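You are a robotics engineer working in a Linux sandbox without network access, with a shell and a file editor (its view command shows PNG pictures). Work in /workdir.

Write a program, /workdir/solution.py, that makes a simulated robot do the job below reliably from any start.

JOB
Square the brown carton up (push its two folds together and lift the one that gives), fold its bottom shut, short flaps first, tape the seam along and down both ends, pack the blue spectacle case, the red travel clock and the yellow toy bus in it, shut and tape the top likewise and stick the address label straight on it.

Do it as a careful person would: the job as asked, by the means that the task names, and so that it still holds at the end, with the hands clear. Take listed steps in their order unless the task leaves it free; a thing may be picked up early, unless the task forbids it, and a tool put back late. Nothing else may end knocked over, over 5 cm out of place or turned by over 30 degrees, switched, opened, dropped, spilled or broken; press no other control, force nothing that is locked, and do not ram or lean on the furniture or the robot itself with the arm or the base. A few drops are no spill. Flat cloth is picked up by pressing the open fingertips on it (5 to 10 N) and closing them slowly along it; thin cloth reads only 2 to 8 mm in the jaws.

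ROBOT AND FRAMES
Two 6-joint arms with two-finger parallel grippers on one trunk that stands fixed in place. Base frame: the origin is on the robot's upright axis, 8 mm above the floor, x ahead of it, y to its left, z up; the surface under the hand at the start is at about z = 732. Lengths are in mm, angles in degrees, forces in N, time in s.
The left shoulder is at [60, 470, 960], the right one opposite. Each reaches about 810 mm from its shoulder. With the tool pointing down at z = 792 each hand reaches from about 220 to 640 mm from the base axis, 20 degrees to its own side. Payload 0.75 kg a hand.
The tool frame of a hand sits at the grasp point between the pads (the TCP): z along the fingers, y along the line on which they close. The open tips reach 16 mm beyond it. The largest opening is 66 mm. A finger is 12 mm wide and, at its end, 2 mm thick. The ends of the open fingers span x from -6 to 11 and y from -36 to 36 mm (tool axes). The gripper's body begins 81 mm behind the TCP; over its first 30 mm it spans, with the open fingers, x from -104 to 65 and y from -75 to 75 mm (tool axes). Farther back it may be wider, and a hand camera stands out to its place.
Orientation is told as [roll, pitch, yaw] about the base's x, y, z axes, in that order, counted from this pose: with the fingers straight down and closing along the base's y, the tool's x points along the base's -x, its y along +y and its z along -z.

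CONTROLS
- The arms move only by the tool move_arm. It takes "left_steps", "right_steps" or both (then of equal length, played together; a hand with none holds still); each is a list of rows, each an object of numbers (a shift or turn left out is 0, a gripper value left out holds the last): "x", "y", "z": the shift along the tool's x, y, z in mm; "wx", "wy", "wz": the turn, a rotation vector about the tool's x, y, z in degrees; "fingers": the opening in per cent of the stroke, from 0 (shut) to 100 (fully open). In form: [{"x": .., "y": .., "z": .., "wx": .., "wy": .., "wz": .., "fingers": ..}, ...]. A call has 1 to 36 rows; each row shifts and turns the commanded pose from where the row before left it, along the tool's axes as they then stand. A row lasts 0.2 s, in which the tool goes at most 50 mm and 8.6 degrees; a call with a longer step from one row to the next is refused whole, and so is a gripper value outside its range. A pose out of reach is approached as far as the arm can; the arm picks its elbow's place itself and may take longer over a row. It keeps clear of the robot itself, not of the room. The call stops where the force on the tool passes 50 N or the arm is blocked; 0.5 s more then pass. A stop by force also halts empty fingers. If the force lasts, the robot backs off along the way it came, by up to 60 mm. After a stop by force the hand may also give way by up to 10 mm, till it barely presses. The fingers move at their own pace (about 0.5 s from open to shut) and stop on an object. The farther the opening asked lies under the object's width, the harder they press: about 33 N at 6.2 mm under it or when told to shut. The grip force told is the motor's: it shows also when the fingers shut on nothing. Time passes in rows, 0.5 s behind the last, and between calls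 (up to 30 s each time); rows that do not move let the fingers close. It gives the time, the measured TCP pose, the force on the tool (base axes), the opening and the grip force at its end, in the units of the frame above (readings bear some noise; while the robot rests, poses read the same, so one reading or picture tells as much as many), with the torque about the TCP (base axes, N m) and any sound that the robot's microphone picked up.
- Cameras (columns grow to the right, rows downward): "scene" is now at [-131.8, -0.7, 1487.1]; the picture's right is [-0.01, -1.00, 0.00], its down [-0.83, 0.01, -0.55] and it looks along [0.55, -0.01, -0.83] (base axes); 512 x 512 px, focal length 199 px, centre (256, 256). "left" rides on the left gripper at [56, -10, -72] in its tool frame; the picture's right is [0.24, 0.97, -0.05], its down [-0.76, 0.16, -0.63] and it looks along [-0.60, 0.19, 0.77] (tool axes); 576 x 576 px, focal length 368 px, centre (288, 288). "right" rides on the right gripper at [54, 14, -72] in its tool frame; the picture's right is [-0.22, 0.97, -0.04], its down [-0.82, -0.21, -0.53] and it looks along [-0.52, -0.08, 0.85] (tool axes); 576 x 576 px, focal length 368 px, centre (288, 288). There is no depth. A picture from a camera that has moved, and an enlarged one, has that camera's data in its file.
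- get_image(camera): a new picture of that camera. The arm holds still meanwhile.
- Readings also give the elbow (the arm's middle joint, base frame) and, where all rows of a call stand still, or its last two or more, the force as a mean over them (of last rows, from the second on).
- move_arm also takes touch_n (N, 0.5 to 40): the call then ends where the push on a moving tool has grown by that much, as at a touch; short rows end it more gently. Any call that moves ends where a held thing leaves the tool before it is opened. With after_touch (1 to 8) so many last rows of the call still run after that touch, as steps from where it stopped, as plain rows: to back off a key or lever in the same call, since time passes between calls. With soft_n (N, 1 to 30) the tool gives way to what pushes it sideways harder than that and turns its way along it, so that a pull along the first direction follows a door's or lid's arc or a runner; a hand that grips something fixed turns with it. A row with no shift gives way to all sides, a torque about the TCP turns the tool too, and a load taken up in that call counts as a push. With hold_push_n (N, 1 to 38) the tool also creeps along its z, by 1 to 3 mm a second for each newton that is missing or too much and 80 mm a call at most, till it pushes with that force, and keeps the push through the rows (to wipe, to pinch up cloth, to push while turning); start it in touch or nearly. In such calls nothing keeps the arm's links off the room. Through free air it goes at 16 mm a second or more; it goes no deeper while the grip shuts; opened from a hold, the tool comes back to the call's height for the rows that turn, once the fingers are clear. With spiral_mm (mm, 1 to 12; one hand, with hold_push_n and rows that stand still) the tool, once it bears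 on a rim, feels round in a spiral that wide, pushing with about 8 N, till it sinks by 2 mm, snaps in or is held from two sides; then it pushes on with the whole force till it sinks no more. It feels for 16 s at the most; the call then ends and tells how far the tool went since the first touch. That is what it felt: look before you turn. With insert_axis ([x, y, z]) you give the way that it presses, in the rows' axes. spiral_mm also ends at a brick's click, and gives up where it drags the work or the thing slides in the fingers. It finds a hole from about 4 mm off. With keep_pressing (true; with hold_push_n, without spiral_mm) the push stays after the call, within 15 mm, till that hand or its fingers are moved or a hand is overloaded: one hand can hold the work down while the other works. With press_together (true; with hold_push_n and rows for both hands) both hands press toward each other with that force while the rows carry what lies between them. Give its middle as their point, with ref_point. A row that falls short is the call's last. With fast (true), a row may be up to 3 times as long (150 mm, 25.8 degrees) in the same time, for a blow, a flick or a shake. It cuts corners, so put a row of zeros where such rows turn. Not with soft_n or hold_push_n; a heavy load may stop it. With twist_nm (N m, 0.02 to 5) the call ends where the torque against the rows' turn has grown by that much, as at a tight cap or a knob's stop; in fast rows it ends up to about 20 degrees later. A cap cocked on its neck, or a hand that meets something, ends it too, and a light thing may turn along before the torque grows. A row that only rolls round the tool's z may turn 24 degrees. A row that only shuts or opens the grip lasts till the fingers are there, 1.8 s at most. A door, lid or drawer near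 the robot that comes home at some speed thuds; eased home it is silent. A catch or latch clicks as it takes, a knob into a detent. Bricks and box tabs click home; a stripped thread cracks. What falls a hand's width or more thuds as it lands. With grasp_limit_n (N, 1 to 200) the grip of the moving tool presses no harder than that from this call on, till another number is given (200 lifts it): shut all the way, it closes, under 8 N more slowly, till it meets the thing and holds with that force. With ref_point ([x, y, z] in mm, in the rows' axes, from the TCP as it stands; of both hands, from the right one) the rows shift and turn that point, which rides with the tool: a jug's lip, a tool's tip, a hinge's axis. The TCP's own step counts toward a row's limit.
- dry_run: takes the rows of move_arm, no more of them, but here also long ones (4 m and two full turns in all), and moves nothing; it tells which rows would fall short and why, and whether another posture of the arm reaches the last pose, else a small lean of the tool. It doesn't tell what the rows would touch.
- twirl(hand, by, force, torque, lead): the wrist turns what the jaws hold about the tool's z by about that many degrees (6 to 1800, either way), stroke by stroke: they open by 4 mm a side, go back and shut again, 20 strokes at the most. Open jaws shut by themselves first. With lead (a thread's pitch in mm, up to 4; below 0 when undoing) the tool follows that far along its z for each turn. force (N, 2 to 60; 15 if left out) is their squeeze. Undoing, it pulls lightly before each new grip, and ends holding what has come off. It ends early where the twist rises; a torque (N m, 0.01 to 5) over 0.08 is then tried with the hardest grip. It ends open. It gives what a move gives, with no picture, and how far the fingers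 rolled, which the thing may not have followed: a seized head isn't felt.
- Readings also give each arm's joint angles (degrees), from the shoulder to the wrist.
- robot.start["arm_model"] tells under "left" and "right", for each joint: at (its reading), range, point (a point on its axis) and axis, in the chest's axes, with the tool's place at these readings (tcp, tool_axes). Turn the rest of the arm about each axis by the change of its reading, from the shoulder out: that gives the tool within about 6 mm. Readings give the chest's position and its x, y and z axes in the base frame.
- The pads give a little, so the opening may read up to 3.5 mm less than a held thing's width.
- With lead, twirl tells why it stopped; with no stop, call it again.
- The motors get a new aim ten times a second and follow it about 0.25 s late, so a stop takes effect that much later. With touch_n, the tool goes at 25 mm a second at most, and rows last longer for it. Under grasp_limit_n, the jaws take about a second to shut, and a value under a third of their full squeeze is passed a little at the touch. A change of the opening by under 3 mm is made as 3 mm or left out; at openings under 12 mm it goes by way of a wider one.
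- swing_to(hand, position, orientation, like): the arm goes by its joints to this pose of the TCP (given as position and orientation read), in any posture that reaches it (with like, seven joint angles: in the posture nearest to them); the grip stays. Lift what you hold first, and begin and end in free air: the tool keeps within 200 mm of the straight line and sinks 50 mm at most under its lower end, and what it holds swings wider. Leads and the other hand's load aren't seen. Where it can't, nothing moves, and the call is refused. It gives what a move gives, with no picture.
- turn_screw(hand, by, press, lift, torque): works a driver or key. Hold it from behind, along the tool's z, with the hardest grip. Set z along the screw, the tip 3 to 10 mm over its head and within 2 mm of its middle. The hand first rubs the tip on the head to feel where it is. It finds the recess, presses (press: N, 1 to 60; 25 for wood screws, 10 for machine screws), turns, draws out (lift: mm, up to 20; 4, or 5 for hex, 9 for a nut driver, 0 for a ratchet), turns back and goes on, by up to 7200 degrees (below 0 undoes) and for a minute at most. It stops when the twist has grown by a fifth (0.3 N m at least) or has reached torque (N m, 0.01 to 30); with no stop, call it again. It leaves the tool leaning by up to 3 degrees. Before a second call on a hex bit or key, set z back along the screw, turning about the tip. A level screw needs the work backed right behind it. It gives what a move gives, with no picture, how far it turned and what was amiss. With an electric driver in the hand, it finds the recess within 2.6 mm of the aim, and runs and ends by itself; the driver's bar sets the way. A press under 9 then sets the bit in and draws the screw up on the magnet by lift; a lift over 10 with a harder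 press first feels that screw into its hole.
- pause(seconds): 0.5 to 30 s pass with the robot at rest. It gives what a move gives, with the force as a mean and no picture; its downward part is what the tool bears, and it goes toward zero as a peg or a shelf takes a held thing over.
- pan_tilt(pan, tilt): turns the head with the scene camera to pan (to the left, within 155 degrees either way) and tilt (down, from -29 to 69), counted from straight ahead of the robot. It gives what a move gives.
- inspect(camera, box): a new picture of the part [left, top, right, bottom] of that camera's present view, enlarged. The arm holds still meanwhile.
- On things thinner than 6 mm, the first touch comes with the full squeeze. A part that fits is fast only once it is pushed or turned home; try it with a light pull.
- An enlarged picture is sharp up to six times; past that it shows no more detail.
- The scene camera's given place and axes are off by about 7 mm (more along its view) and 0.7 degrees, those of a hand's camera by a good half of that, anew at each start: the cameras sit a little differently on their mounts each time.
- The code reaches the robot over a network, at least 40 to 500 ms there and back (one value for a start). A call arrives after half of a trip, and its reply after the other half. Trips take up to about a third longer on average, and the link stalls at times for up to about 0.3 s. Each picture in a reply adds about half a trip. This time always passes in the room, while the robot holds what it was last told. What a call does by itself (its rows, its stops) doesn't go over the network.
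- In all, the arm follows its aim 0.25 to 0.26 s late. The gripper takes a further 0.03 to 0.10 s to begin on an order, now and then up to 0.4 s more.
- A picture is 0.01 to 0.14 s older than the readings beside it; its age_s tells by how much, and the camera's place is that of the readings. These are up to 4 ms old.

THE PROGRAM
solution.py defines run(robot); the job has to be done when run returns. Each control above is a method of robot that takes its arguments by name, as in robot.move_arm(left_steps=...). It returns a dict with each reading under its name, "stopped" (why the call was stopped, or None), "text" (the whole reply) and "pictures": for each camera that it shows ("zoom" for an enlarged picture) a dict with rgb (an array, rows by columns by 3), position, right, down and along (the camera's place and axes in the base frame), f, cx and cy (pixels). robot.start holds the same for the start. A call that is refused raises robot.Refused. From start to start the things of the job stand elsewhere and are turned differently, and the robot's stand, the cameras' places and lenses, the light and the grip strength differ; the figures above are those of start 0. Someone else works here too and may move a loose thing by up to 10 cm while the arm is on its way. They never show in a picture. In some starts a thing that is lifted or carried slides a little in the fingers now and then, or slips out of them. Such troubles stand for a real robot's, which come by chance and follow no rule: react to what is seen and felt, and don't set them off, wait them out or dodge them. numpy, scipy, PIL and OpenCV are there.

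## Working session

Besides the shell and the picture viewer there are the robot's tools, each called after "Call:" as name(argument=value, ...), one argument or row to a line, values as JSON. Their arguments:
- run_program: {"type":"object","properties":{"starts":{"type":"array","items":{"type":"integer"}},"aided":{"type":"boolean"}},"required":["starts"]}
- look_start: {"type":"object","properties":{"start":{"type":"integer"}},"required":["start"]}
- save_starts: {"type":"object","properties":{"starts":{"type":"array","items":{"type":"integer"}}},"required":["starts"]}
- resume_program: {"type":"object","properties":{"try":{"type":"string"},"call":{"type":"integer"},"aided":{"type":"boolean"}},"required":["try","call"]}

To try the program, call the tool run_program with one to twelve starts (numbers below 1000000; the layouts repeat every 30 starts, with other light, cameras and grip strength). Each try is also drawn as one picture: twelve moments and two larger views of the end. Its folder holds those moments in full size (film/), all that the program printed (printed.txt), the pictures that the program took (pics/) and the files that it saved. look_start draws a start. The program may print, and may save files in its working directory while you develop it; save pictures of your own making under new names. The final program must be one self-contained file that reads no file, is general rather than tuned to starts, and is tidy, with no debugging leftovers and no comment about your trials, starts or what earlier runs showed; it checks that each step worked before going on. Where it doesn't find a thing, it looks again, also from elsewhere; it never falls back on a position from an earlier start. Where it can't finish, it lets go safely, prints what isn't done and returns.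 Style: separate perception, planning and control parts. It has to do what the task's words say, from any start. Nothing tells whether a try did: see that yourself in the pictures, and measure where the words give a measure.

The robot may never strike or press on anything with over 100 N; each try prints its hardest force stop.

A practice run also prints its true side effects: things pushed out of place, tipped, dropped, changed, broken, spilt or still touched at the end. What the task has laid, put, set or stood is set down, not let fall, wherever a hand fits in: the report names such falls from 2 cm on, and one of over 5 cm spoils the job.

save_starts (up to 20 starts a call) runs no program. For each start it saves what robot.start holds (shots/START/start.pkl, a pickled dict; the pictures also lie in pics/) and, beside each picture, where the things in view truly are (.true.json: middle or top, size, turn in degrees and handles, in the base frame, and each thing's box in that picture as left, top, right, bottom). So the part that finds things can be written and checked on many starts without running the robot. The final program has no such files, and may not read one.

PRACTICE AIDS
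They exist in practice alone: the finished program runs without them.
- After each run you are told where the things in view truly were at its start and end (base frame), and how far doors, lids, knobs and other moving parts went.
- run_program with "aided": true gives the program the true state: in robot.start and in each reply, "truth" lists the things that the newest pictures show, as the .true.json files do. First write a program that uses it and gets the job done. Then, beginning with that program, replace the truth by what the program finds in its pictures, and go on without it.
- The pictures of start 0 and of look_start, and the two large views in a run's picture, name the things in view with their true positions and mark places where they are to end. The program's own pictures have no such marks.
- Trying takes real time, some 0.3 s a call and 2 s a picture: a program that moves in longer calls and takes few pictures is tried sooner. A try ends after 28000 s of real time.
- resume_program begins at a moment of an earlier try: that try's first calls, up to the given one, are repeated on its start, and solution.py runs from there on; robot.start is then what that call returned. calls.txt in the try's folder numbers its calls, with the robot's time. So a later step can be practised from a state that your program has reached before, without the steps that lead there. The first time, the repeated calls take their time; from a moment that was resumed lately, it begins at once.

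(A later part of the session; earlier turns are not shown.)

Call:
run_program(
  starts=[0,3,6,22,11,21,26,9],
  aided=true,
)

```text
start 0: the program ran to its end; ended at 640 s after 217 calls; force stops 0; side effects: none; picture: runs/078_start0/film.png
truly, at the start (base frame, mm): brown carton middle [372.0, -144.0, 733.0], turned -93.0 degrees; blue spectacle case middle [333.0, 194.0, 751.0], turned -2.0 degrees; brown carton inside top [327.0, -141.0, 805.0], turned -93.0 degrees; red travel clock middle [341.0, 298.0, 744.0], turned -43.0 degrees; yellow toy bus middle [354.0, 102.0, 752.0], turned -39.0 degrees; address label middle [507.0, 48.0, 807.0], turned -120.0 degrees; brown carton left bottom flap middle [292.0, -104.0, 740.0], turned to 0.0 degrees (shut 90.0, open 0.0); brown carton front bottom flap middle [286.0, -139.0, 733.0], turned to 0.0 degrees (shut 90.0, open 0.0); label feeder middle [529.0, 35.0, 769.0], turned -120.0 degrees; brown carton left wall middle [374.0, -109.0, 740.0], turned to 2.0 degrees (shut 90.0, open 0.0); brown carton back bottom flap middle [277.0, -278.0, 742.0], turned to 0.0 degrees (shut 90.0, open 0.0); brown carton left top flap middle [456.0, -113.0, 740.0], turned to 0.0 degrees (shut 90.0, open 0.0); brown carton back wall middle [363.0, -283.0, 742.0], turned to 178.0 degrees (shut 90.0, open 0.0); brown carton front top flap middle [458.0, -149.0, 733.0], turned to 0.0 degrees (shut 90.0, open 0.0); brown carton back top flap middle [450.0, -288.0, 742.0], turned to 0.0 degrees (shut 90.0, open 0.0)
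truly, at the end (base frame, mm): brown carton middle [333.0, -151.0, 853.0], turned -39.0 degrees; blue spectacle case middle [333.0, 194.0, 751.0], turned -2.0 degrees; brown carton inside top [378.0, -95.0, 898.0], turned -39.0 degrees; red travel clock middle [341.0, 298.0, 744.0], turned -43.0 degrees; yellow toy bus middle [354.0, 102.0, 752.0], turned -39.0 degrees; address label middle [507.0, 48.0, 807.0], turned -120.0 degrees; red tape gun middle [440.0, -571.0, 759.0], turned 123.0 degrees; brown carton front top flap middle [333.0, -150.0, 767.0], turned to 1.3 degrees (shut 90.0, open 0.0); parcel leaflet middle [763.0, -280.0, 864.0], turned -91.0 degrees; brown carton front bottom flap middle [355.0, -123.0, 904.0], turned to 90.2 degrees (shut 90.0, open 0.0)
truly, parts that move: brown carton left bottom flap turns from 90 (shut) to 0 (open) degrees: 0 at the start, 0 to 155.5 on the way, 90 at the end; brown carton front bottom flap turns from 90 (shut) to 0 (open) degrees: 0 at the start, 0 to 90.3 on the way, 90.2 at the end; brown carton left wall turns from 90 (shut) to 0 (open) degrees: 2 at the start, 2 to 135 on the way, 87.4 at the end; brown carton back bottom flap turns from 90 (shut) to 0 (open) degrees: 0 at the start, -15.6 to 90.4 on the way, 90.3 at the end; brown carton left top flap turns from 90 (shut) to 0 (open) degrees: 0 at the start, 0 to 0 on the way, 0 at the end; brown carton back wall turns from 90 (shut) to 0 (open) degrees: 178 at the start, 45 to 178 on the way, 92.6 at the end; brown carton front top flap turns from 90 (shut) to 0 (open) degrees: 0 at the start, 0 to 1.8 on the way, 1.3 at the end; brown carton back top flap turns from 90 (shut) to 0 (open) degrees: 0 at the start, -0.8 to 1 on the way, -0.4 at the end
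Once more, since the right hand has missed or lost what it was to hold.
Once more, since the tape gun is not where it was.
Once more, since the tape gun is not where it was.
Once more, since the tape gun had to be turned over.
Once more, since the tape gun had to be turned over.
Once more, since the tape gun had to be turned over.
Once more, since the tape gun had to be turned over.
Once more, since the tape gun had to be turned over.
Once more, since the tape gun had to be turned over.
Once more, since the tape gun had to be turned over.
Once more, since the tape gun had to be turned over.
FAILED tape_bottom #217 Trouble('the tape gun had to be turned over')

start 3: the program ran to its end; ended at 1733 s after 663 calls; force stops 1, the hardest at 50 N; side effects: none; picture: runs/078_start3/film.png
truly, at the start (base frame, mm): blue spectacle case middle [415.0, 109.0, 754.0], turned -143.0 degrees; brown carton inside top [321.0, -287.0, 811.0], turned -88.0 degrees; red travel clock middle [542.0, 88.0, 750.0], turned -95.0 degrees; yellow toy bus middle [378.0, -53.0, 759.0], turned 178.0 degrees; address label middle [586.0, -107.0, 812.0], turned -79.0 degrees; brown carton back top flap middle [457.0, -422.0, 748.0], turned to 0.0 degrees (shut 90.0, open 0.0); brown carton back wall middle [370.0, -425.0, 748.0], turned to 178.0 degrees (shut 90.0, open 0.0); brown carton front top flap middle [452.0, -283.0, 739.0], turned to 0.0 degrees (shut 90.0, open 0.0); brown carton left top flap middle [447.0, -248.0, 745.0], turned to 0.0 degrees (shut 90.0, open 0.0); brown carton left wall middle [364.0, -251.0, 745.0], turned to 2.0 degrees (shut 90.0, open 0.0); brown carton back bottom flap middle [284.0, -429.0, 748.0], turned to 0.0 degrees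 (shut 90.0, open 0.0); brown carton front bottom flap middle [279.0, -289.0, 739.0], turned to 0.0 degrees (shut 90.0, open 0.0); brown carton left bottom flap middle [282.0, -253.0, 745.0], turned to 0.0 degrees (shut 90.0, open 0.0); parcel leaflet middle [726.0, -440.0, 870.0], turned -102.0 degrees; red tape gun middle [347.0, -689.0, 766.0], turned 48.0 degrees; label feeder middle [612.0, -102.0, 775.0], turned -79.0 degrees
truly, at the end (base frame, mm): address label middle [588.0, -107.0, 817.0], turned -79.0 degrees; red tape gun middle [353.0, -691.0, 766.0], turned 43.0 degrees
truly, parts that move: brown carton back top flap turns from 90 (shut) to 0 (open) degrees: 0 at the start, -71.8 to 90.3 on the way, 90.1 at the end; brown carton back wall turns from 90 (shut) to 0 (open) degrees: 178 at the start, 45 to 178 on the way, 90.1 at the end; brown carton front top flap turns from 90 (shut) to 0 (open) degrees: 0 at the start, -69.3 to 90.4 on the way, 90.3 at the end; brown carton left top flap turns from 90 (shut) to 0 (open) degrees: 0 at the start, 0 to 154.4 on the way, 90 at the end; brown carton left wall turns from 90 (shut) to 0 (open) degrees: 2 at the start, 2 to 135 on the way, 89.9 at the end; brown carton back bottom flap turns from 90 (shut) to 0 (open) degrees: 0 at the start, -16.5 to 90.4 on the way, 90 at the end; brown carton front bottom flap turns from 90 (shut) to 0 (open) degrees: 0 at the start, -0.7 to 90.3 on the way, 90 at the end; brown carton left bottom flap turns from 90 (shut) to 0 (open) degrees: 0 at the start, 0 to 158.7 on the way, 89.7 at the end
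Once more, since the tape gun has turned in the jaws.
Once more, since the tape gun has turned in the jaws.
Once more, since the long flaps do not stay in.
Once more, since the tape gun has turned in the jaws.
Once more, since the tape gun has turned in the jaws.
Once more, since the tape has gaps.
Once more, since the tape gun has turned in the jaws.
Once more, since the tape gun has turned in the jaws.
Once more, since the tape has gaps.
Once more, since the roller has left its way.
FAILED tape_top #663 Trouble('there is no room for the hands')

start 6: the program ran to its end; ended at 745 s after 235 calls; force stops 0; side effects: none; picture: runs/078_start6/film.png
truly, at the start (base frame, mm): brown carton middle [453.0, -69.0, 736.0], turned -77.0 degrees; blue spectacle case middle [570.0, 219.0, 751.0], turned 59.0 degrees; brown carton inside top [409.0, -79.0, 807.0], turned -77.0 degrees; red travel clock middle [398.0, 332.0, 747.0], turned -32.0 degrees; yellow toy bus middle [454.0, 198.0, 753.0], turned -152.0 degrees; address label middle [596.0, 51.0, 809.0], turned -87.0 degrees; brown carton left bottom flap middle [364.0, -53.0, 742.0], turned to 0.0 degrees (shut 90.0, open 0.0); brown carton front bottom flap middle [368.0, -88.0, 736.0], turned to 0.0 degrees (shut 90.0, open 0.0); brown carton left wall middle [445.0, -35.0, 742.0], turned to 2.0 degrees (shut 90.0, open 0.0); brown carton back bottom flap middle [399.0, -225.0, 744.0], turned to 0.0 degrees (shut 90.0, open 0.0); brown carton back wall middle [483.0, -206.0, 744.0], turned to 178.0 degrees (shut 90.0, open 0.0); brown carton left top flap middle [525.0, -17.0, 742.0], turned to 0.0 degrees (shut 90.0, open 0.0); brown carton front top flap middle [537.0, -50.0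, 736.0], turned to 0.0 degrees (shut 90.0, open 0.0); brown carton back top flap middle [568.0, -187.0, 744.0], turned to 0.0 degrees (shut 90.0, open 0.0); label feeder middle [622.0, 53.0, 771.0], turned -87.0 degrees
truly, at the end (base frame, mm): brown carton middle [439.0, -74.0, 909.0], turned -47.0 degrees; blue spectacle case middle [570.0, 219.0, 751.0], turned 59.0 degrees; red travel clock middle [398.0, 332.0, 747.0], turned -32.0 degrees; yellow toy bus middle [454.0, 198.0, 753.0], turned -152.0 degrees; address label middle [596.0, 51.0, 809.0], turned -87.0 degrees
truly, parts that move: brown carton left bottom flap turns from 90 (shut) to 0 (open) degrees: 0 at the start, 0 to 165.5 on the way, 92.2 at the end; brown carton front bottom flap turns from 90 (shut) to 0 (open) degrees: 0 at the start, -6.8 to 90.4 on the way, 49.3 at the end; brown carton left wall turns from 90 (shut) to 0 (open) degrees: 2 at the start, 2 to 135 on the way, 87.2 at the end; brown carton back bottom flap turns from 90 (shut) to 0 (open) degrees: 0 at the start, -13.4 to 21.3 on the way, 8.9 at the end; brown carton back wall turns from 90 (shut) to 0 (open) degrees: 178 at the start, 45 to 178 on the way, 92.8 at the end; brown carton left top flap turns from 90 (shut) to 0 (open) degrees: 0 at the start, -0.9 to 0.2 on the way, -0.8 at the end; brown carton front top flap turns from 90 (shut) to 0 (open) degrees: 0 at the start, -0.4 to 9.9 on the way, 1.3 at the end; brown carton back top flap turns from 90 (shut) to 0 (open) degrees: 0 at the start, 0 to 9.7 on the way, 2.6 at the end
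Once more, since the long flaps do not stay in.
Once more, since the long flaps do not stay in.
FAILED shut_bottom #235 Trouble('the carton is not to be seen in the shape that it should have')

start 22: the program ran to its end; ended at 1262 s after 448 calls; force stops 2, the hardest at 58 N; side effects: wj carton is still touched; wj carton back top is still touched; picture: runs/078_start22/film.png
truly, at the start (base frame, mm): brown carton middle [442.0, -37.0, 741.0], turned -98.0 degrees; blue spectacle case middle [206.0, 353.0, 757.0], turned 89.0 degrees; brown carton inside top [398.0, -31.0, 813.0], turned -98.0 degrees; red travel clock middle [299.0, 363.0, 752.0], turned 169.0 degrees; yellow toy bus middle [257.0, 120.0, 760.0], turned 8.0 degrees; address label middle [486.0, 161.0, 815.0], turned -65.0 degrees; red tape gun middle [445.0, -460.0, 768.0], turned 57.0 degrees; label feeder middle [510.0, 172.0, 777.0], turned -65.0 degrees; brown carton left bottom flap middle [366.0, 9.0, 747.0], turned to 0.0 degrees (shut 90.0, open 0.0); brown carton right wall middle [418.0, -210.0, 744.0], turned to 2.0 degrees (shut 90.0, open 0.0); brown carton left wall middle [447.0, -2.0, 747.0], turned to 2.0 degrees (shut 90.0, open 0.0); brown carton right top flap middle [500.0, -222.0, 744.0], turned to -0.0 degrees (shut 90.0, open 0.0); brown carton front bottom flap middle [357.0, -25.0, 741.0], turned to 0.0 degrees (shut 90.0, open 0.0); brown carton back wall middle [423.0, -175.0, 750.0], turned to 178.0 degrees (shut 90.0, open 0.0); brown carton back top flap middle [508.0, -187.0, 750.0], turned to 0.0 degrees (shut 90.0, open 0.0); brown carton back bottom flap middle [337.0, -163.0, 750.0], turned to 0.0 degrees (shut 90.0, open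 0.0)
truly, at the end (base frame, mm): blue spectacle case middle [239.0, -536.0, 931.0], turned 168.0 degrees; red travel clock middle [270.0, -563.0, 952.0], turned -103.0 degrees; yellow toy bus middle [254.0, -502.0, 964.0], turned -9.0 degrees; address label middle [486.0, 161.0, 815.0], turned -65.0 degrees; brown carton back top flap middle [264.0, -526.0, 1095.0], turned to -10.2 degrees (shut 90.0, open 0.0); brown carton back wall middle [272.0, -474.0, 1026.0], turned to 88.9 degrees (shut 90.0, open 0.0); brown carton right top flap middle [182.0, -548.0, 1021.0], turned to 78.1 degrees (shut 90.0, open 0.0); brown carton front top flap middle [236.0, -633.0, 998.0], turned to 3.9 degrees (shut 90.0, open 0.0); brown carton back bottom flap middle [272.0, -467.0, 965.0], turned to 89.8 degrees (shut 90.0, open 0.0); brown carton right wall middle [154.0, -505.0, 983.0], turned to 91.1 degrees (shut 90.0, open 0.0); red tape gun middle [449.0, -455.0, 768.0], turned 56.0 degrees
truly, parts that move: brown carton left bottom flap turns from 90 (shut) to 0 (open) degrees: 0 at the start, 0 to 158.6 on the way, 89.7 at the end; brown carton right wall turns from 90 (shut) to 0 (open) degrees: 2 at the start, 2 to 135 on the way, 91.1 at the end; brown carton left wall turns from 90 (shut) to 0 (open) degrees: 2 at the start, 2 to 135 on the way, 91.1 at the end; brown carton right top flap turns from 90 (shut) to 0 (open) degrees: -0 at the start, -0 to 133.8 on the way, 78.1 at the end; brown carton front bottom flap turns from 90 (shut) to 0 (open) degrees: 0 at the start, -1 to 90.4 on the way, 89.8 at the end; brown carton back wall turns from 90 (shut) to 0 (open) degrees: 178 at the start, 45 to 178 on the way, 88.9 at the end; brown carton back top flap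 turns from 90 (shut) to 0 (open) degrees: 0 at the start, -69.4 to 21.6 on the way, -10.2 at the end; brown carton back bottom flap turns from 90 (shut) to 0 (open) degrees: 0 at the start, -16.5 to 90.3 on the way, 89.8 at the end
Once more, since the spectacle case had to be pulled nearer.
Once more, since the spectacle case had to be pulled nearer.
Once more, since the spectacle case had to be pulled nearer.
Once more, since the spectacle case had to be laid ready.
Once more, since the long flaps do not stay in.
FAILED shut_top #448 Trouble('the carton is not to be seen in the shape that it should have')

start 11: the program ran to its end; ended at 386 s after 146 calls; force stops 0; side effects: none; picture: runs/078_start11/film.png
truly, at the start (base frame, mm): blue spectacle case middle [360.0, 38.0, 749.0], turned -116.0 degrees; brown carton inside top [264.0, -326.0, 804.0], turned -103.0 degrees; red travel clock middle [484.0, 68.0, 744.0], turned 122.0 degrees; yellow toy bus middle [398.0, -114.0, 750.0], turned 6.0 degrees; address label middle [559.0, -119.0, 806.0], turned -128.0 degrees; brown carton back top flap middle [360.0, -492.0, 741.0], turned to 0.0 degrees (shut 90.0, open 0.0); brown carton back wall middle [275.0, -473.0, 741.0], turned to 178.0 degrees (shut 90.0, open 0.0); brown carton front top flap middle [391.0, -356.0, 732.0], turned to 0.0 degrees (shut 90.0, open 0.0); brown carton left top flap middle [396.0, -321.0, 739.0], turned to 0.0 degrees (shut 90.0, open 0.0); brown carton left bottom flap middle [235.0, -283.0, 739.0], turned to 0.0 degrees (shut 90.0, open 0.0); brown carton left wall middle [315.0, -302.0, 739.0], turned to 2.0 degrees (shut 90.0, open 0.0); brown carton back bottom flap middle [191.0,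 -453.0, 741.0], turned to 0.0 degrees (shut 90.0, open 0.0); label feeder middle [579.0, -134.0, 768.0], turned -128.0 degrees; red tape gun middle [381.0, -772.0, 759.0], turned 2.0 degrees
truly, at the end (base frame, mm): brown carton middle [334.0, -250.0, 732.0], turned -99.0 degrees; blue spectacle case middle [435.0, 175.0, 749.0], turned 169.0 degrees; brown carton inside top [290.0, -243.0, 804.0], turned -99.0 degrees; red travel clock middle [484.0, 68.0, 744.0], turned 122.0 degrees; yellow toy bus middle [586.0, 127.0, 750.0], turned 6.0 degrees; address label middle [559.0, -119.0, 806.0], turned -128.0 degrees; brown carton left wall middle [340.0, -215.0, 739.0], turned to 2.0 degrees (shut 90.0, open 0.0); brown carton back wall middle [312.0, -388.0, 741.0], turned to 178.0 degrees (shut 90.0, open 0.0); brown carton left bottom flap middle [258.0, -202.0, 739.0], turned to 0.0 degrees (shut 90.0, open 0.0); brown carton back bottom flap middle [227.0, -374.0, 741.0], turned to 0.0 degrees (shut 90.0, open 0.0); brown carton left top flap middle [421.0, -228.0, 739.0], turned to 0.0 degrees (shut 90.0, open 0.0); brown carton back top flap middle [397.0, -402.0, 741.0], turned to 0.0 degrees (shut 90.0, open 0.0); brown carton front bottom flap middle [249.0, -236.0, 732.0], turned to 0.0 degrees (shut 90.0, open 0.0); brown carton front top flap middle [419.0, -264.0, 732.0], turned to 0.0 degrees (shut 90.0, open 0.0); label feeder middle [579.0, -134.0, 768.0], turned -128.0 degrees; red tape gun middle [381.0, -772.0, 759.0], turned 2.0 degrees
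truly, parts that move: brown carton back top flap turns from 90 (shut) to 0 (open) degrees: 0 at the start, 0 to 0 on the way, 0 at the end; brown carton back wall turns from 90 (shut) to 0 (open) degrees: 178 at the start, 178 to 178 on the way, 178 at the end; brown carton front top flap turns from 90 (shut) to 0 (open) degrees: 0 at the start, 0 to 0 on the way, 0 at the end; brown carton left top flap turns from 90 (shut) to 0 (open) degrees: 0 at the start, 0 to 0 on the way, 0 at the end; brown carton left bottom flap turns from 90 (shut) to 0 (open) degrees: 0 at the start, 0 to 0 on the way, 0 at the end; brown carton left wall turns from 90 (shut) to 0 (open) degrees: 2 at the start, 2 to 2 on the way, 2 at the end; brown carton back bottom flap turns from 90 (shut) to 0 (open) degrees: 0 at the start, 0 to 0 on the way, 0 at the end; brown carton front bottom flap turns from 90 (shut) to 0 (open) degrees: 0 at the start, 0 to 0 on the way, 0 at the end
Once more, since the toy bus had to be pulled nearer.
FAILED square_up #146 Trouble('the flat carton does not come to where it can be opened')

start 21: the program ran to its end; ended at 533 s after 185 calls; force stops 0; side effects: none; picture: runs/078_start21/film.png
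truly, at the start (base frame, mm): brown carton middle [355.0, -214.0, 750.0], turned -102.0 degrees; blue spectacle case middle [334.0, 212.0, 767.0], turned 177.0 degrees; brown carton inside top [311.0, -204.0, 821.0], turned -102.0 degrees; red travel clock middle [407.0, 109.0, 762.0], turned 96.0 degrees; yellow toy bus middle [313.0, -32.0, 770.0], turned -117.0 degrees; address label middle [508.0, -74.0, 823.0], turned -108.0 degrees; label feeder middle [533.0, -81.0, 785.0], turned -108.0 degrees; brown carton back top flap middle [409.0, -369.0, 759.0], turned to 0.0 degrees (shut 90.0, open 0.0); brown carton back wall middle [325.0, -350.0, 759.0], turned to 178.0 degrees (shut 90.0, open 0.0); brown carton left bottom flap middle [282.0, -162.0, 756.0], turned to 0.0 degrees (shut 90.0, open 0.0); brown carton front top flap middle [439.0, -232.0, 750.0], turned to 0.0 degrees (shut 90.0, open 0.0); brown carton left top flap middle [443.0, -197.0, 756.0], turned to 0.0 degrees (shut 90.0, open 0.0); brown carton left wall middle [362.0, -179.0, 756.0], turned to 2.0 degrees (shut 90.0, open 0.0); brown carton back bottom flap middle [241.0, -332.0, 759.0], turned to 0.0 degrees (shut 90.0, open 0.0); brown carton front bottom flap middle [270.0, -195.0, 750.0], turned to 0.0 degrees (shut 90.0, open 0.0); parcel leaflet middle [585.0, -498.0, 881.0], turned -103.0 degrees
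truly, at the end (base frame, mm): brown carton middle [334.0, -157.0, 893.0], turned -48.0 degrees; blue spectacle case middle [334.0, 212.0, 767.0], turned 177.0 degrees; red travel clock middle [407.0, 109.0, 762.0], turned 96.0 degrees; yellow toy bus middle [455.0, 228.0, 770.0], turned -92.0 degrees; address label middle [508.0, -73.0, 823.0], turned -108.0 degrees; red tape gun middle [268.0, -591.0, 777.0], turned 12.0 degrees; brown carton front top flap middle [270.0, -215.0, 893.0], turned to 1.4 degrees (shut 90.0, open 0.0); brown carton right top flap middle [346.0, -294.0, 822.0], turned to -0.0 degrees (shut 90.0, open 0.0); parcel leaflet middle [585.0, -498.0, 881.0], turned -103.0 degrees
truly, parts that move: brown carton back top flap turns from 90 (shut) to 0 (open) degrees: 0 at the start, -3.8 to 1.8 on the way, 0 at the end; brown carton back wall turns from 90 (shut) to 0 (open) degrees: 178 at the start, 45 to 178 on the way, 92.1 at the end; brown carton left bottom flap turns from 90 (shut) to 0 (open) degrees: 0 at the start, -1.3 to 156.3 on the way, 88.1 at the end; brown carton front top flap turns from 90 (shut) to 0 (open) degrees: 0 at the start, -0.3 to 9.4 on the way, 1.4 at the end; brown carton left top flap turns from 90 (shut) to 0 (open) degrees: 0 at the start, -1.3 to 0 on the way, -0.4 at the end; brown carton left wall turns from 90 (shut) to 0 (open) degrees: 2 at the start, 2 to 135 on the way, 87.9 at the end; brown carton back bottom flap turns from 90 (shut) to 0 (open) degrees: 0 at the start, -17.3 to 21.8 on the way, 6.6 at the end; brown carton front bottom flap turns from 90 (shut) to 0 (open) degrees: 0 at the start, -1.2 to 90.5 on the way, 41.4 at the end
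Once more, since the long flaps do not stay in.
Once more, since the long flaps do not stay in.
FAILED shut_bottom #185 Trouble('the carton is not to be seen in the shape that it should have')

start 26: the program ran to its end; ended at 1048 s after 322 calls; force stops 0; side effects: none; picture: runs/078_start26/film.png
truly, at the start (base frame, mm): brown carton middle [265.0, -127.0, 733.0], turned -81.0 degrees; blue spectacle case middle [282.0, 84.0, 749.0], turned -99.0 degrees; brown carton inside top [221.0, -133.0, 804.0], turned -81.0 degrees; red travel clock middle [422.0, 226.0, 744.0], turned -112.0 degrees; yellow toy bus middle [293.0, 232.0, 752.0], turned -72.0 degrees; address label middle [414.0, 60.0, 806.0], turned -98.0 degrees; label feeder middle [440.0, 56.0, 768.0], turned -98.0 degrees; brown carton front top flap middle [350.0, -114.0, 733.0], turned to 0.0 degrees (shut 90.0, open 0.0); brown carton left top flap middle [341.0, -80.0, 739.0], turned to 0.0 degrees (shut 90.0, open 0.0); brown carton left wall middle [260.0, -92.0, 739.0], turned to 2.0 degrees (shut 90.0, open 0.0); brown carton back top flap middle [372.0, -252.0, 741.0], turned to 0.0 degrees (shut 90.0, open 0.0); brown carton back wall middle [286.0, -265.0, 741.0], turned to 178.0 degrees (shut 90.0, open 0.0); brown carton back bottom flap middle [201.0, -278.0, 741.0], turned to 0.0 degrees (shut 90.0, open 0.0); red tape gun middle [417.0, -477.0, 760.0], turned 50.0 degrees; parcel leaflet middle [699.0, -172.0, 863.0], turned -83.0 degrees
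truly, at the end (base frame, mm): brown carton middle [301.0, -285.0, 852.0], turned -16.0 degrees; blue spectacle case middle [282.0, 84.0, 749.0], turned -99.0 degrees; brown carton inside top [321.0, -216.0, 897.0], turned -16.0 degrees; red travel clock middle [422.0, 226.0, 744.0], turned -112.0 degrees; yellow toy bus middle [293.0, 232.0, 752.0], turned -72.0 degrees; address label middle [414.0, 60.0, 806.0], turned -98.0 degrees; brown carton front bottom flap middle [308.0, -262.0, 929.0], turned to 42.6 degrees (shut 90.0, open 0.0); brown carton right bottom flap middle [393.0, -235.0, 901.0], turned to 87.2 degrees (shut 90.0, open 0.0); brown carton left bottom flap middle [255.0, -199.0, 900.0], turned to 89.0 degrees (shut 90.0, open 0.0); brown carton right wall middle [427.0, -246.0, 852.0], turned to 87.2 degrees (shut 90.0, open 0.0); brown carton back bottom flap middle [346.0, -152.0, 938.0], turned to 5.4 degrees (shut 90.0, open 0.0); red tape gun middle [458.0, -605.0, 760.0], turned -19.0 degrees; brown carton front top flap middle [301.0, -285.0, 766.0], turned to 0.8 degrees (shut 90.0, open 0.0); brown carton left wall middle [221.0, -188.0, 852.0], turned to 87.2 degrees (shut 90.0, open 0.0)
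truly, parts that move: brown carton front top flap turns from 90 (shut) to 0 (open) degrees: 0 at the start, 0 to 1.7 on the way, 0.8 at the end; brown carton left top flap turns from 90 (shut) to 0 (open) degrees: 0 at the start, 0 to 0 on the way, 0 at the end; brown carton left wall turns from 90 (shut) to 0 (open) degrees: 2 at the start, 2 to 135 on the way, 87.2 at the end; brown carton back top flap turns from 90 (shut) to 0 (open) degrees: 0 at the start, -1.1 to 0.6 on the way, -0.5 at the end; brown carton back wall turns from 90 (shut) to 0 (open) degrees: 178 at the start, 45 to 178 on the way, 92.8 at the end; brown carton back bottom flap turns from 90 (shut) to 0 (open) degrees: 0 at the start, -14.6 to 7.4 on the way, 5.4 at the end; brown carton left bottom flap turns from 90 (shut) to 0 (open) degrees: 0 at the start, 0 to 161.9 on the way, 89 at the end; brown carton front bottom flap turns from 90 (shut) to 0 (open) degrees: 0 at the start, -6.5 to 80.3 on the way, 42.6 at the end
Once more, since the long flaps do not stay in.
Once more, since the long flaps do not stay in.
Once more, since the long flaps do not stay in.
Once more, since the long flaps do not stay in.
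Once more, since the long flaps do not stay in.
Once more, since the long flaps do not stay in.
Once more, since the long flaps do not stay in.
Once more, since the long flaps do not stay in.
Once more, since the long flaps do not stay in.
Once more, since the long flaps do not stay in.
Once more, since the long flaps do not stay in.
FAILED shut_bottom #322 Trouble('the long flaps do not stay in')

start 9: the program ran to its end; ended at 423 s after 169 calls; force stops 0; side effects: none; picture: runs/078_start9/film.png
truly, at the start (base frame, mm): blue spectacle case middle [614.0, 78.0, 766.0], turned -123.0 degrees; brown carton inside top [293.0, -297.0, 821.0], turned -81.0 degrees; red travel clock middle [352.0, -25.0, 761.0], turned -89.0 degrees; yellow toy bus middle [421.0, -69.0, 768.0], turned -115.0 degrees; address label middle [549.0, -136.0, 823.0], turned -74.0 degrees; brown carton back wall middle [360.0, -427.0, 758.0], turned to 178.0 degrees (shut 90.0, open 0.0); brown carton back top flap middle [445.0, -413.0, 758.0], turned to 0.0 degrees (shut 90.0, open 0.0); brown carton front top flap middle [423.0, -275.0, 749.0], turned to 0.0 degrees (shut 90.0, open 0.0); brown carton left wall middle [332.0, -255.0, 756.0], turned to 2.0 degrees (shut 90.0, open 0.0); brown carton left top flap middle [413.0, -241.0, 756.0], turned to 0.0 degrees (shut 90.0, open 0.0); brown carton back bottom flap middle [275.0, -442.0, 758.0], turned to 0.0 degrees (shut 90.0, open 0.0); brown carton front bottom flap middle [252.0, -303.0, 749.0], turned to 0.0 degrees (shut 90.0, open 0.0); brown carton left bottom flap middle [250.0, -268.0, 756.0], turned to 0.0 degrees (shut 90.0, open 0.0); label feeder middle [574.0, -129.0, 785.0], turned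 -74.0 degrees; parcel leaflet middle [696.0, -523.0, 880.0], turned -108.0 degrees; red tape gun middle [309.0, -702.0, 777.0], turned 48.0 degrees
truly, at the end (base frame, mm): brown carton middle [378.0, -165.0, 869.0], turned 15.0 degrees; blue spectacle case middle [482.0, 170.0, 766.0], turned -122.0 degrees; brown carton inside top [359.0, -95.0, 914.0], turned 15.0 degrees; red travel clock middle [359.0, 174.0, 761.0], turned -114.0 degrees; yellow toy bus middle [408.0, 250.0, 768.0], turned 167.0 degrees; address label middle [549.0, -136.0, 823.0], turned -74.0 degrees; red tape gun middle [309.0, -702.0, 777.0], turned 48.0 degrees; brown carton front bottom flap middle [378.0, -165.0, 955.0], turned to -0.0 degrees (shut 90.0, open 0.0); brown carton left bottom flap middle [283.0, -121.0, 952.0], turned to 0.7 degrees (shut 90.0, open 0.0)
truly, parts that move: brown carton back wall turns from 90 (shut) to 0 (open) degrees: 178 at the start, 45 to 178 on the way, 112.3 at the end; brown carton back top flap turns from 90 (shut) to 0 (open) degrees: 0 at the start, -16.4 to 0 on the way, -2.7 at the end; brown carton front top flap turns from 90 (shut) to 0 (open) degrees: 0 at the start, 0 to 2.7 on the way, 1.5 at the end; brown carton left wall turns from 90 (shut) to 0 (open) degrees: 2 at the start, 2 to 135 on the way, 67.7 at the end; brown carton left top flap turns from 90 (shut) to 0 (open) degrees: 0 at the start, 0 to 0 on the way, -0 at the end; brown carton back bottom flap turns from 90 (shut) to 0 (open) degrees: 0 at the start, -17.1 to 0 on the way, -4.8 at the end; brown carton front bottom flap turns from 90 (shut) to 0 (open) degrees: 0 at the start, 0 to 0 on the way, -0 at the end; brown carton left bottom flap turns from 90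 (shut) to 0 (open) degrees: 0 at the start, 0 to 0.7 on the way, 0.7 at the end
Once more, since the spectacle case had to be pulled nearer.
FAILED shut_bottom #169 Trouble('there is no room for the hands')
```

```bash
cd /workdir; sed -n 1,94p src/j_plan_flaps.py; for s in 6 21; do grep -a -A40 "== stand_up" runs/078_start$s/log.txt | grep -a -v "^ *File\|view " | cut -c1-170 | sed -n 1,22p; done
```

```text
# ======================================================================================
# Planning: folding, taping and carrying
# ======================================================================================

SHORT_FLAPS = {'left': LEFT, 'right': RIGHT}
LONG_FLAPS = {'left': BACK, 'right': FRONT}
PINCH_DEPTH = 27.0
SPREAD = -38.0      # where the long flaps rest for packing


def inward(frame, side):
    """The heading from a hand's end of the carton to its middle."""
    return frame.yaw + 90 - 90 * SIDES[side]


class Flap:
    """One free flap of the standing carton, to be bent inward (sense 1) or outward (-1) by a fingertip."""

    def __init__(self, carton, k, sense):
        self.hinge, self.rest, self.sense = carton._replace(corner=90).hinge(k), carton.flaps[k], sense
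        self.length, self.radius = (LENGTH, 46.0) if k in (FRONT, BACK) else (WIDTH, 37.0)

    def spot(self, angle, off=0.0):
        """Where the fingertip touches the flap at some angle, or stands off it."""
        return self.hinge.at(rot_x(-angle) @ (0, -BOARD / 2 - self.sense * (BOARD + off), self.radius))

    def push(self, angle):
        """The force that holds it there. The crease is elastic at first and then yields."""
        moment = np.clip(0.049 * self.sense * (angle - self.rest), 0, max(0.31 + 0.018 * self.sense * angle, 0))
        return self.hinge.R @ rot_x(-angle) @ EY * self.sense * moment * self.length / self.radius

    def stroke(self, angles):
        """Spots and pushes that come down beside the flap and bend it through some angles.

        A flap that leans against the stroke is first carried upright by its edge."""
        leaning = max(-self.sense * self.rest, 0)
        out, low = 25 + FLAP * sin(leaning), FLAP * cos(leaning) - 26
        way = [((out, 70 if self.sense > 0 and leaning < 10 else 100), NO_PUSH), ((out, low), NO_PUSH),
               ((out - 12, low + 2), NO_PUSH), ((14, self.radius), self.push(0))]
        return ([(self.hinge.at((0, -self.sense * beside, height)), push) for (beside, height), push in way]
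                + [(self.spot(angle), self.push(angle)) for angle in angles])


def over_short_flap(carton, side):
    """Tool axes with the jaws closing along the seam."""
    return [tool_axes(inward(carton.base, side), lean, SIDES[side] * roll)
            for lean, roll in around((14, 20, 8, 26), (-90, 90))]


def over_long_flap(carton, side, leans, cants):
    """Tool axes that lean in from a hand's end of the carton, and a little from its side."""
    return [carton.base.R @ rot_x(-SIDES[side] * cant) @ tool_axes(90 - 90 * SIDES[side], lean)
            for lean, cant in around(leans, cants)]


def plan_short_flaps(carton, boxes):
    """Each hand folds its short flap in with one finger, and ends astride of flap and wall."""
    def ways(side):
        flap = Flap(carton, SHORT_FLAPS[side], 1)
        for axes in over_short_flap(carton, side):
            closing = axes[:, 1] * np.sign(axes[:, 1] @ flap.hinge.R[:, 1])
            spots = flap.stroke((25, 50, 70, 90)) + [
                (flap.hinge.at((0, inside, height)), -down * UP) for inside, height, down in
                ((37, -PINCH_DEPTH, 6), (34, -PINCH_DEPTH, 6), (42, 0, 0), (42, 80, 0))]
            yield [Goal(tip_pose(spot - closing * width / 2 - 6 * axes[:, 0], axes), width, push)
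                   for (spot, push), width in zip(spots, [0] * 6 + [30] + [WIDEST] * 5)]

    return choose_ways(ways, boxes)


def plan_long_flaps(carton, boxes):
    """The hands push the long flaps down from opposite sides, so that the carton stays where it is."""
    def ways(side):
        flap = Flap(carton, LONG_FLAPS[side], 1)
        back = [(flap.spot(55, 6), NO_PUSH), (flap.spot(65, 70), NO_PUSH)]
        for axes in over_long_flap(carton, side, (35, 40, 28), (12, 22)):
            yield [Goal(tip_pose(spot, axes), 0, push) for spot, push in flap.stroke((20, 45, 70, 92)) + back]

    return choose_ways(ways, boxes, 0)


def plan_spreading(carton, boxes):
    """The hands bend the long flaps outward, to make room for a hand between them."""
    def ways(side):
        flap = Flap(carton, LONG_FLAPS[side], -1)
        back = [(flap.spot(SPREAD + 8), NO_PUSH), (flap.hinge.at((0, 0, 100)), NO_PUSH)]
        for axes in over_long_flap(carton, side, (28, 32, 22), (8, 14)):
            yield [Goal(tip_pose(spot, axes), 0, push) for spot, push in flap.stroke((-25, -50, -72)) + back]

    return choose_ways(ways, boxes, 0)


def pressing(spot, axes, width, push, height=60):
    return [Goal(tip_pose(spot + height * UP, axes), width), Goal(tip_pose(spot, axes), width, push)]
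== stand_up done #95 t=250
  carton q=0.30 len=2959 [364, -155, 853] yaw -40.0 corner 78.3 [0, 3, 1, 0]
#99 bend_flaps L [353,-43,902] sf[-8,4,-37] F[-2,5,20] w66 R [503,-178,901] sf[-8,-3,-36] F[-4,-3,30] w66
#100 bend_flaps L [350,-43,887] sf[-4,3,-22] F[2,-3,9] w20 R [496,-176,870] sf[0,-6,-5] F[0,1,7] w19
#101 bend_flaps L [343,-38,875] sf[2,-1,-10] F[-2,1,4] w66 R [496,-180,865] sf[-1,-2,0] F[0,1,2] w66
#102 bend_flaps L [353,-44,972] sf[-2,-1,0] F[-3,4,-2] w66 R [491,-174,971] sf[-1,-2,1] F[-4,-3,-2] w66
  carton q=0.34 len=3690 [372, -163, 853] yaw -41.0 corner 87.8 [0, 83, -1, 70]
  carton q=0.32 len=3121 [372, -163, 853] yaw -41.0 corner 87.8 [0, 83, -1, 70]
#109 bend_flaps L [346,-38,863] sf[1,-1,2] F[3,-5,3] w66 R [495,-183,861] sf[1,0,4] F[-2,0,0] w66
#110 !! move_arm stopped in row 1 (left hand): the held thing left the tool; the commanded pose is now the measured one []
#110 bend_flaps L [346,-36,862] sf[0,0,0] F[0,0,1] w14 R [490,-179,860] sf[0,0,0] F[-4,-1,-1] w13
#111 bend_flaps L [348,-38,868] sf[-2,2,-6] F[1,0,0] w66 R [491,-177,864] sf[0,-2,-4] F[-1,1,-1] w66
#112 bend_flaps L [354,-45,986] sf[-1,1,-14] F[-3,3,-2] w66 R [489,-177,984] sf[0,-1,-12] F[-4,-2,-1] w66
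  carton q=0.32 len=3710 [371, -160, 853] yaw -40.0 corner 86.8 [0, 45, 0, 108]
  carton q=0.32 len=3080 [371, -160, 853] yaw -40.0 corner 86.8 [0, 45, 0, 108]
#121 bend_flaps L [345,-35,859] sf[0,-2,6] F[2,-4,1] w66 R [495,-181,863] sf[0,2,2] F[-1,0,2] w66
#122 bend_flaps L [345,-35,859] sf[0,-2,6] F[4,-4,-1] w19 R [490,-174,860] sf[6,-5,5] F[-2,2,0] w17
#123 bend_flaps L [344,-35,859] sf[1,-2,6] F[3,-4,1] w66 R [494,-179,860] sf[2,0,5] F[0,0,2] w66
#124 bend_flaps L [352,-42,972] sf[-1,0,0] F[-2,4,-1] w66 R [490,-173,972] sf[0,0,0] F[-2,-2,-1] w66
  carton q=0.35 len=3725 [370, -159, 853] yaw -39.5 corner 87.8 [0, 94, -1, 95]
  carton q=0.35 len=3476 [370, -159, 853] yaw -39.5 corner 87.8 [0, 94, -1, 95]
#131 bend_flaps L [468,-61,914] sf[-36,-26,-7] F[5,8,12] w0 R [400,-131,908] sf[2,7,-1] F[-6,-8,13] w0
== stand_up done #122 t=296
  carton q=0.30 len=3038 [285, -160, 867] yaw -46.1 corner 75.5 [-1, 0, -2, -1]
#126 bend_flaps L [279,-47,878] sf[2,2,1] F[2,-5,3] w66 R [418,-191,878] sf[5,-4,1] F[-1,0,3] w66
#127 !! move_arm stopped in row 1 (right hand): the held thing left the tool; the commanded pose is now the measured one []
#127 bend_flaps L [282,-46,879] sf[0,0,0] F[2,-1,2] w20 R [418,-190,877] sf[0,0,0] F[0,1,0] w18
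#128 bend_flaps L [282,-47,885] sf[0,0,-6] F[1,-2,0] w66 R [418,-189,881] sf[1,-2,-4] F[-1,0,0] w66
#129 bend_flaps L [285,-52,1003] sf[1,0,-17] F[-2,2,0] w66 R [419,-187,997] sf[-2,-1,-11] F[0,1,-1] w66
  carton q=0.32 len=3557 [290, -171, 867] yaw -45.5 corner 86.8 [-1, 97, -4, 98]
  carton q=0.32 len=3404 [290, -171, 867] yaw -45.5 corner 86.8 [-1, 97, -4, 98]
#138 bend_flaps L [395,-86,930] sf[-35,-21,-8] F[6,6,13] w0 R [324,-146,921] sf[2,5,1] F[-2,-6,11] w0
#139 bend_flaps L [387,-81,1008] sf[0,-1,-3] F[0,-1,-1] w0 R [300,-166,1005] sf[1,-1,0] F[-1,0,-2] w0
  carton q=0.32 len=3461 [288, -188, 867] yaw -38.2 corner 87.2 [46, 92, 9, 95]
PRINT Once more, since the long flaps do not stay in.
  carton q=0.32 len=3363 [288, -188, 867] yaw -38.0 corner 87.2 [46, 92, 9, 95]
#146 bend_flaps L [342,-115,918] sf[9,0,4] F[-1,1,6] w0 R [321,-156,917] sf[0,3,5] F[1,0,4] w0
#147 bend_flaps L [372,-88,1008] sf[1,1,-2] F[0,0,-1] w0 R [298,-181,1006] sf[0,0,-1] F[0,0,-1] w0
  carton q=0.33 len=2975 [269, -241, 867] yaw -28.4 corner 86.5 [46, 89, 7, 92]
PRINT Once more, since the long flaps do not stay in.
site [365, -130, -49]
  carton q=0.28 len=2100 [265, -241, 867] yaw -30.0 corner 86.5 [46, 89, 7, 92]
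#154 squeeze L [196,-112,855] sf[1,0,0] F[-1,0,1] w0 R [415,-249,856] sf[2,0,-1] F[-3,0,1] w0
#155 squeeze L [209,-123,856] sf[2,1,0] F[-1,3,1] w0 R [403,-240,857] sf[-1,0,-2] F[1,0,-2] w0
```

```bash
cd /workdir && cat dev/xlib.py; ls runs/078_start6/cp_1[23]*; cat > dev/x_long.py <<'EOF'
def xlong(job):
    c=job.scene.carton; ways=plan_long_flaps(c,job.scene.boxes()).needed
    for i in range(1,len(ways['left'])):
        job.rig.move(step=9,**{s:w[i] for s,w in ways.items()})
        job.rig.robot.get_image(camera='scene')
        print(i,*[(f0(c.hinge(LONG_FLAPS[s]).local(job.arms[s].aim.at(TIP))),f0(c.hinge(LONG_FLAPS[s]).local(job.arms[s].tip)),f0(c.hinge(LONG_FLAPS[s]).R.T@job.arms[s].force)) for s in SIDES],truth_line(job.rig.robot.fresh))
EOF
python3 build.py xlong '078_start6' 129 dev/x_long.py; sed -n 128,132p runs/078_start6/calls.txt | cut -c1-100
```

```text
def snap(j,cam,tag,point=None,reach=80):
    r=j.rig.robot.get_image(camera=cam); p=Picture.from_reply(r['pictures'][cam])
    if point is not None:
        half=int(np.clip(reach*p.scale(point),30,p.rgb.shape[0]/2)); l,t=np.clip(p.project(point).astype(int)-half,0,p.rgb.shape[0]-2*half).tolist()
        r=j.rig.robot.inspect(camera=cam,box=[l,t,l+2*half,t+2*half]); p=Picture.from_reply(r['pictures']['zoom'])
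    Image.fromarray(p.rgb).save(f'p{j.rig.robot.n:03d}_{cam}_{tag}.png')
    L=j.rig.robot.T.get('address label',{}); C=j.rig.robot.T.get('brown carton',{})
    log(f'#{j.rig.robot.n} snap',tag,L.get('centre'),L.get('yaw'),L.get('tilt'),L.get('foot_top_z'),C.get('centre'),C.get('yaw'))
def watch(j,point,dist,facings,leans=(80,70,60,50),hs=(0,30,60,100)):
    room=Room('right',j.scene.boxes()+[j.scene.carton.box,j.scene.top()]+j.arms['left'].boxes())
    opts=[tip_pose(point-dist*rot_z(f)@EX+h*UP,tool_axes(f,l,r)) for h,f,(l,r) in around(hs,facings,[(l,180) for l in leans]+[(l-20,0) for l in leans])]
    c=room.choose(opts); log('watch',c.slack,f0(c.option.p)); j.travel('right',c.option)
runs/078_start6/cp_126.pkl
runs/078_start6/cp_129.pkl
runs/078_start6/cp_134.pkl
runs/078_start6/cp_137.pkl
/workdir/runs/078_start6 []
128 397.0 s move_arm
129 401.7 s move_arm
130 402.0 s inspect
131 409.3 s move_arm
132 411.9 s move_arm
```

Call:
resume_program(
  try="078_start6",
  call=129,
  aided=true,
)

```text
start 6: the program ran to its end; ended at 420 s after 18 calls; force stops 0; side effects: none; picture: runs/079_start6/film.png
truly, at the start (base frame, mm): brown carton middle [453.0, -69.0, 736.0], turned -77.0 degrees; blue spectacle case middle [570.0, 219.0, 751.0], turned 59.0 degrees; brown carton inside top [409.0, -79.0, 807.0], turned -77.0 degrees; red travel clock middle [398.0, 332.0, 747.0], turned -32.0 degrees; yellow toy bus middle [454.0, 198.0, 753.0], turned -152.0 degrees; address label middle [596.0, 51.0, 809.0], turned -87.0 degrees; brown carton left bottom flap middle [364.0, -53.0, 742.0], turned to 0.0 degrees (shut 90.0, open 0.0); brown carton front bottom flap middle [368.0, -88.0, 736.0], turned to 0.0 degrees (shut 90.0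, open 0.0); brown carton left wall middle [445.0, -35.0, 742.0], turned to 2.0 degrees (shut 90.0, open 0.0); brown carton back bottom flap middle [399.0, -225.0, 744.0], turned to 0.0 degrees (shut 90.0, open 0.0); brown carton back wall middle [483.0, -206.0, 744.0], turned to 178.0 degrees (shut 90.0, open 0.0); brown carton left top flap middle [525.0, -17.0, 742.0], turned to 0.0 degrees (shut 90.0, open 0.0); brown carton front top flap middle [537.0, -50.0, 736.0], turned to 0.0 degrees (shut 90.0, open 0.0); brown carton back top flap middle [568.0, -187.0, 744.0], turned to 0.0 degrees (shut 90.0, open 0.0); label feeder middle [622.0, 53.0, 771.0], turned -87.0 degrees
truly, at the end (base frame, mm): brown carton middle [374.0, -159.0, 855.0], turned -35.0 degrees; blue spectacle case middle [570.0, 219.0, 751.0], turned 59.0 degrees; brown carton inside top [416.0, -100.0, 900.0], turned -35.0 degrees; red travel clock middle [398.0, 332.0, 747.0], turned -32.0 degrees; yellow toy bus middle [454.0, 198.0, 753.0], turned -152.0 degrees; address label middle [596.0, 51.0, 809.0], turned -87.0 degrees; brown carton back bottom flap middle [446.0, -64.0, 931.0], turned to 44.8 degrees (shut 90.0, open 0.0); brown carton front bottom flap middle [389.0, -137.0, 931.0], turned to 46.6 degrees (shut 90.0, open 0.0); brown carton left bottom flap middle [359.0, -61.0, 900.0], turned to 92.7 degrees (shut 90.0, open 0.0); brown carton right bottom flap middle [476.0, -141.0, 901.0], turned to 91.9 degrees (shut 90.0, open 0.0); brown carton back wall middle [461.0, -44.0, 855.0], turned to 92.0 degrees (shut 90.0, open 0.0); brown carton left wall middle [330.0, -39.0, 855.0], turned to 88.0 degrees (shut 90.0, open 0.0); brown carton back top flap middle [460.0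, -45.0, 769.0], turned to 1.4 degrees (shut 90.0, open 0.0); brown carton front top flap middle [375.0, -158.0, 769.0], turned to 1.7 degrees (shut 90.0, open 0.0); brown carton left top flap middle [330.0, -39.0, 773.0], turned to -0.8 degrees (shut 90.0, open 0.0); label feeder middle [622.0, 53.0, 771.0], turned -87.0 degrees
truly, parts that move: brown carton left bottom flap turns from 90 (shut) to 0 (open) degrees: 0 at the start, 0 to 165.5 on the way, 92.7 at the end; brown carton front bottom flap turns from 90 (shut) to 0 (open) degrees: 0 at the start, -6.8 to 90.4 on the way, 46.6 at the end; brown carton left wall turns from 90 (shut) to 0 (open) degrees: 2 at the start, 2 to 135 on the way, 88 at the end; brown carton back bottom flap turns from 90 (shut) to 0 (open) degrees: 0 at the start, -13.4 to 88.3 on the way, 44.8 at the end; brown carton back wall turns from 90 (shut) to 0 (open) degrees: 178 at the start, 45 to 178 on the way, 92 at the end; brown carton left top flap turns from 90 (shut) to 0 (open) degrees: 0 at the start, -0.9 to 0.2 on the way, -0.8 at the end; brown carton front top flap turns from 90 (shut) to 0 (open) degrees: 0 at the start, -6.1 to 3.7 on the way, 1.7 at the end; brown carton back top flap turns from 90 (shut) to 0 (open) degrees: 0 at the start, 0 to 8 on the way, 1.4 at the end
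1 ([3, -26, 44], [3, -24, 44], [0, 1, 1]) ([3, -25, 44], [3, -24, 45], [0, 1, 1]) bw=92 lbf=93 lw=88 rbf=92 [367.0, -156.0, 855.0] -39.0 90
2 ([3, -14, 46], [3, -15, 47], [4, -1, 0]) ([3, -13, 46], [3, -14, 46], [-1, -4, -1]) bw=93 lbf=93 lw=87 rbf=92 [367.0, -156.0, 856.0] -39.0 90
3 ([3, -14, 46], [2, -15, 47], [2, 0, 0]) ([3, -14, 46], [3, -14, 46], [1, 2, 0]) bw=93 lbf=93 lw=87 rbf=92 [367.0, -156.0, 856.0] -39.0 90
4 ([3, 11, 45], [2, 1, 46], [5, -5, 2]) ([3, 11, 45], [8, 9, 45], [2, -9, -1]) bbf=14 btf=2 bw=93 fbf=15 lbf=93 lw=87 rbf=92 [374.0, -158.0, 856.0] -36.0 90
5 ([3, 29, 36], [-2, 7, 43], [9, -7, 7]) ([3, 29, 36], [8, 25, 37], [1, -10, 4]) bbf=20 btf=2 bw=93 fbf=40 ftf=2 lbf=93 lw=87 rbf=92 [375.0, -159.0, 855.0] -35.0 90
6 ([3, 41, 21], [-4, 23, 28], [-3, -5, 9]) ([3, 41, 21], [7, 38, 20], [0, -7, 6]) bbf=56 btf=3 bw=93 fbf=69 ftf=2 lbf=93 lw=87 rbf=92 [375.0, -158.0, 855.0] -35.0 90
7 ([3, 46, 4], [-4, 29, 9], [-4, -2, 9]) ([3, 46, 4], [7, 43, 5], [1, -3, 10]) bbf=88 btf=4 bw=93 fbf=90 lbf=93 lw=87 [376.0, -157.0, 855.0] -35.0 90
8 ([3, 31, 36], [-1, 26, 38], [-1, 0, -1]) ([3, 31, 36], [5, 32, 35], [0, 3, 0]) bbf=45 bw=92 fbf=47 ftf=2 lbf=93 lw=88 rbf=92 [374.0, -159.0, 855.0] -35.0 90
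9 ([3, 10, 88], [3, 11, 89], [0, 0, -2]) ([3, 10, 88], [3, 10, 87], [0, 0, -2]) bbf=45 bw=92 fbf=47 ftf=2 lbf=93 lw=88 rbf=92 [374.0, -159.0, 855.0] -35.0 90
```

```bash
cd /workdir && for s in 22 3; do echo == $s; grep -a -A60 "== pack" runs/078_start$s/log.txt | grep -a -v "^ *File" | sed 's/view look_at_carton<_look2//' | cut -c1-170 | grep -a -B7 -A3 -m1 "long flaps"; done; grep -a -B5 -A1 -m1 "long flaps" runs/078_start26/log.txt | cut -c1-170
```

```text
== 22
#415 t=1144  bbf=90 btf=-34 bw=91 fbf=90 ftf=-33 ltf=97 lw=89 rtf=78 rw=89 [454.0, -39.0, 792.0] -47.0 90
  carton q=0.27 len=3220 [349, -138, 794] yaw -46.3 corner 91.0 [-36, 80, -34, 100]
#416 !! move_arm stopped in row 28 (right hand): the force on the tool passed its limit at 55 N (the readings are from after the stop); the commanded pose is now the m []
#416 bend_flaps L [466,-35,888] sf[0,0,0] F[1,1,1] w0 R [371,-121,887] sf[0,0,0] F[-2,-2,4] w0
#417 bend_flaps L [448,-48,955] sf[-5,2,-22] F[-1,-1,-1] w0 R [359,-128,938] sf[-2,-1,-6] F[2,2,-3] w0
#422 t=1167  bw=90 rtf=78 rw=90 [380.0, -150.0, 792.0] -47.0 90
  carton q=0.24 len=3288 [268, -250, 794] yaw -46.3 corner 89.8 [4, 79, 0, 98]
PRINT Once more, since the long flaps do not stay in.
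#425 t=1183  bbf=90 bw=90 fbf=90 ftf=4 lbf=90 ltf=96 lw=90 rtf=78 rw=90 [380.0, -150.0, 792.0] -47.0 90
  carton q=0.23 len=2950 [268, -250, 794] yaw -46.3 corner 89.8 [4, 79, 0, 98]
#426 !! move_arm stopped in row 18 (right hand): the force on the tool passed its limit at 58 N (the readings are from after the stop); the commanded pose is now the m []
== 3
#404 t=1084  bbf=90 btf=-35 bw=91 fbf=90 ftf=-34 lbf=90 ltf=83 lw=89 rtf=81 rw=89 [439.0, -56.0, 790.0] -45.0 90
  carton q=0.30 len=3523 [342, -156, 790] yaw -44.2 corner 91.2 [-36, 83, -36, 87]
#405 !! move_arm stopped in row 31 (right hand): the force on the tool passed its limit at 50 N (the readings are from after the stop); the commanded pose is now the m []
#405 bend_flaps L [457,-55,876] sf[0,0,0] F[0,1,0] w0 R [375,-124,875] sf[0,0,0] F[2,0,-1] w0
#406 bend_flaps L [436,-64,957] sf[-3,4,-29] F[0,1,-1] w0 R [351,-146,943] sf[-2,0,-15] F[2,0,0] w0
#411 t=1108   [458.0, -51.0, 790.0] -47.0 90
  carton q=0.26 len=2718 [355, -145, 790] yaw -45.8 corner 89.5 [28, 87, 33, 89]
PRINT Once more, since the long flaps do not stay in.
#414 t=1123  bbf=90 btf=29 bw=90 fbf=90 ftf=32 lbf=90 ltf=84 lw=90 rbf=90 rtf=85 rw=90 [458.0, -51.0, 790.0] -47.0 90
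  carton q=0.28 len=2568 [355, -145, 790] yaw -45.8 corner 89.5 [28, 87, 33, 89]
#415 bend_flaps L [427,-77,847] sf[-3,-1,-3] F[3,-4,7] w0 R [389,-115,843] sf[1,3,1] F[-2,-2,7] w0
  carton q=0.33 len=3436 [316, -159, 853] yaw -41.7 corner 87.0 [-6, 89, -1, 91]
#135 bend_flaps L [378,-88,903] sf[4,-3,5] F[-1,1,8] w0 R [349,-130,902] sf[1,3,5] F[0,0,3] w0
#136 bend_flaps L [406,-64,994] sf[0,0,-2] F[0,0,-2] w0 R [327,-153,991] sf[-1,-1,1] F[0,0,-1] w0
#139 t=383 view look_at_carton<_look2 fbf=43 rbf=88 [307.0, -212.0, 852.0] -25.0 90
  carton q=0.35 len=3420 [305, -215, 853] yaw -25.9 corner 87.5 [44, 89, 5, 92]
PRINT Once more, since the long flaps do not stay in.
#142 t=400 view look_at_carton<_look2 bbf=5 bw=93 fbf=43 lbf=89 lw=87 rbf=88 rw=87 [307.0, -212.0, 852.0] -25.0 90
```

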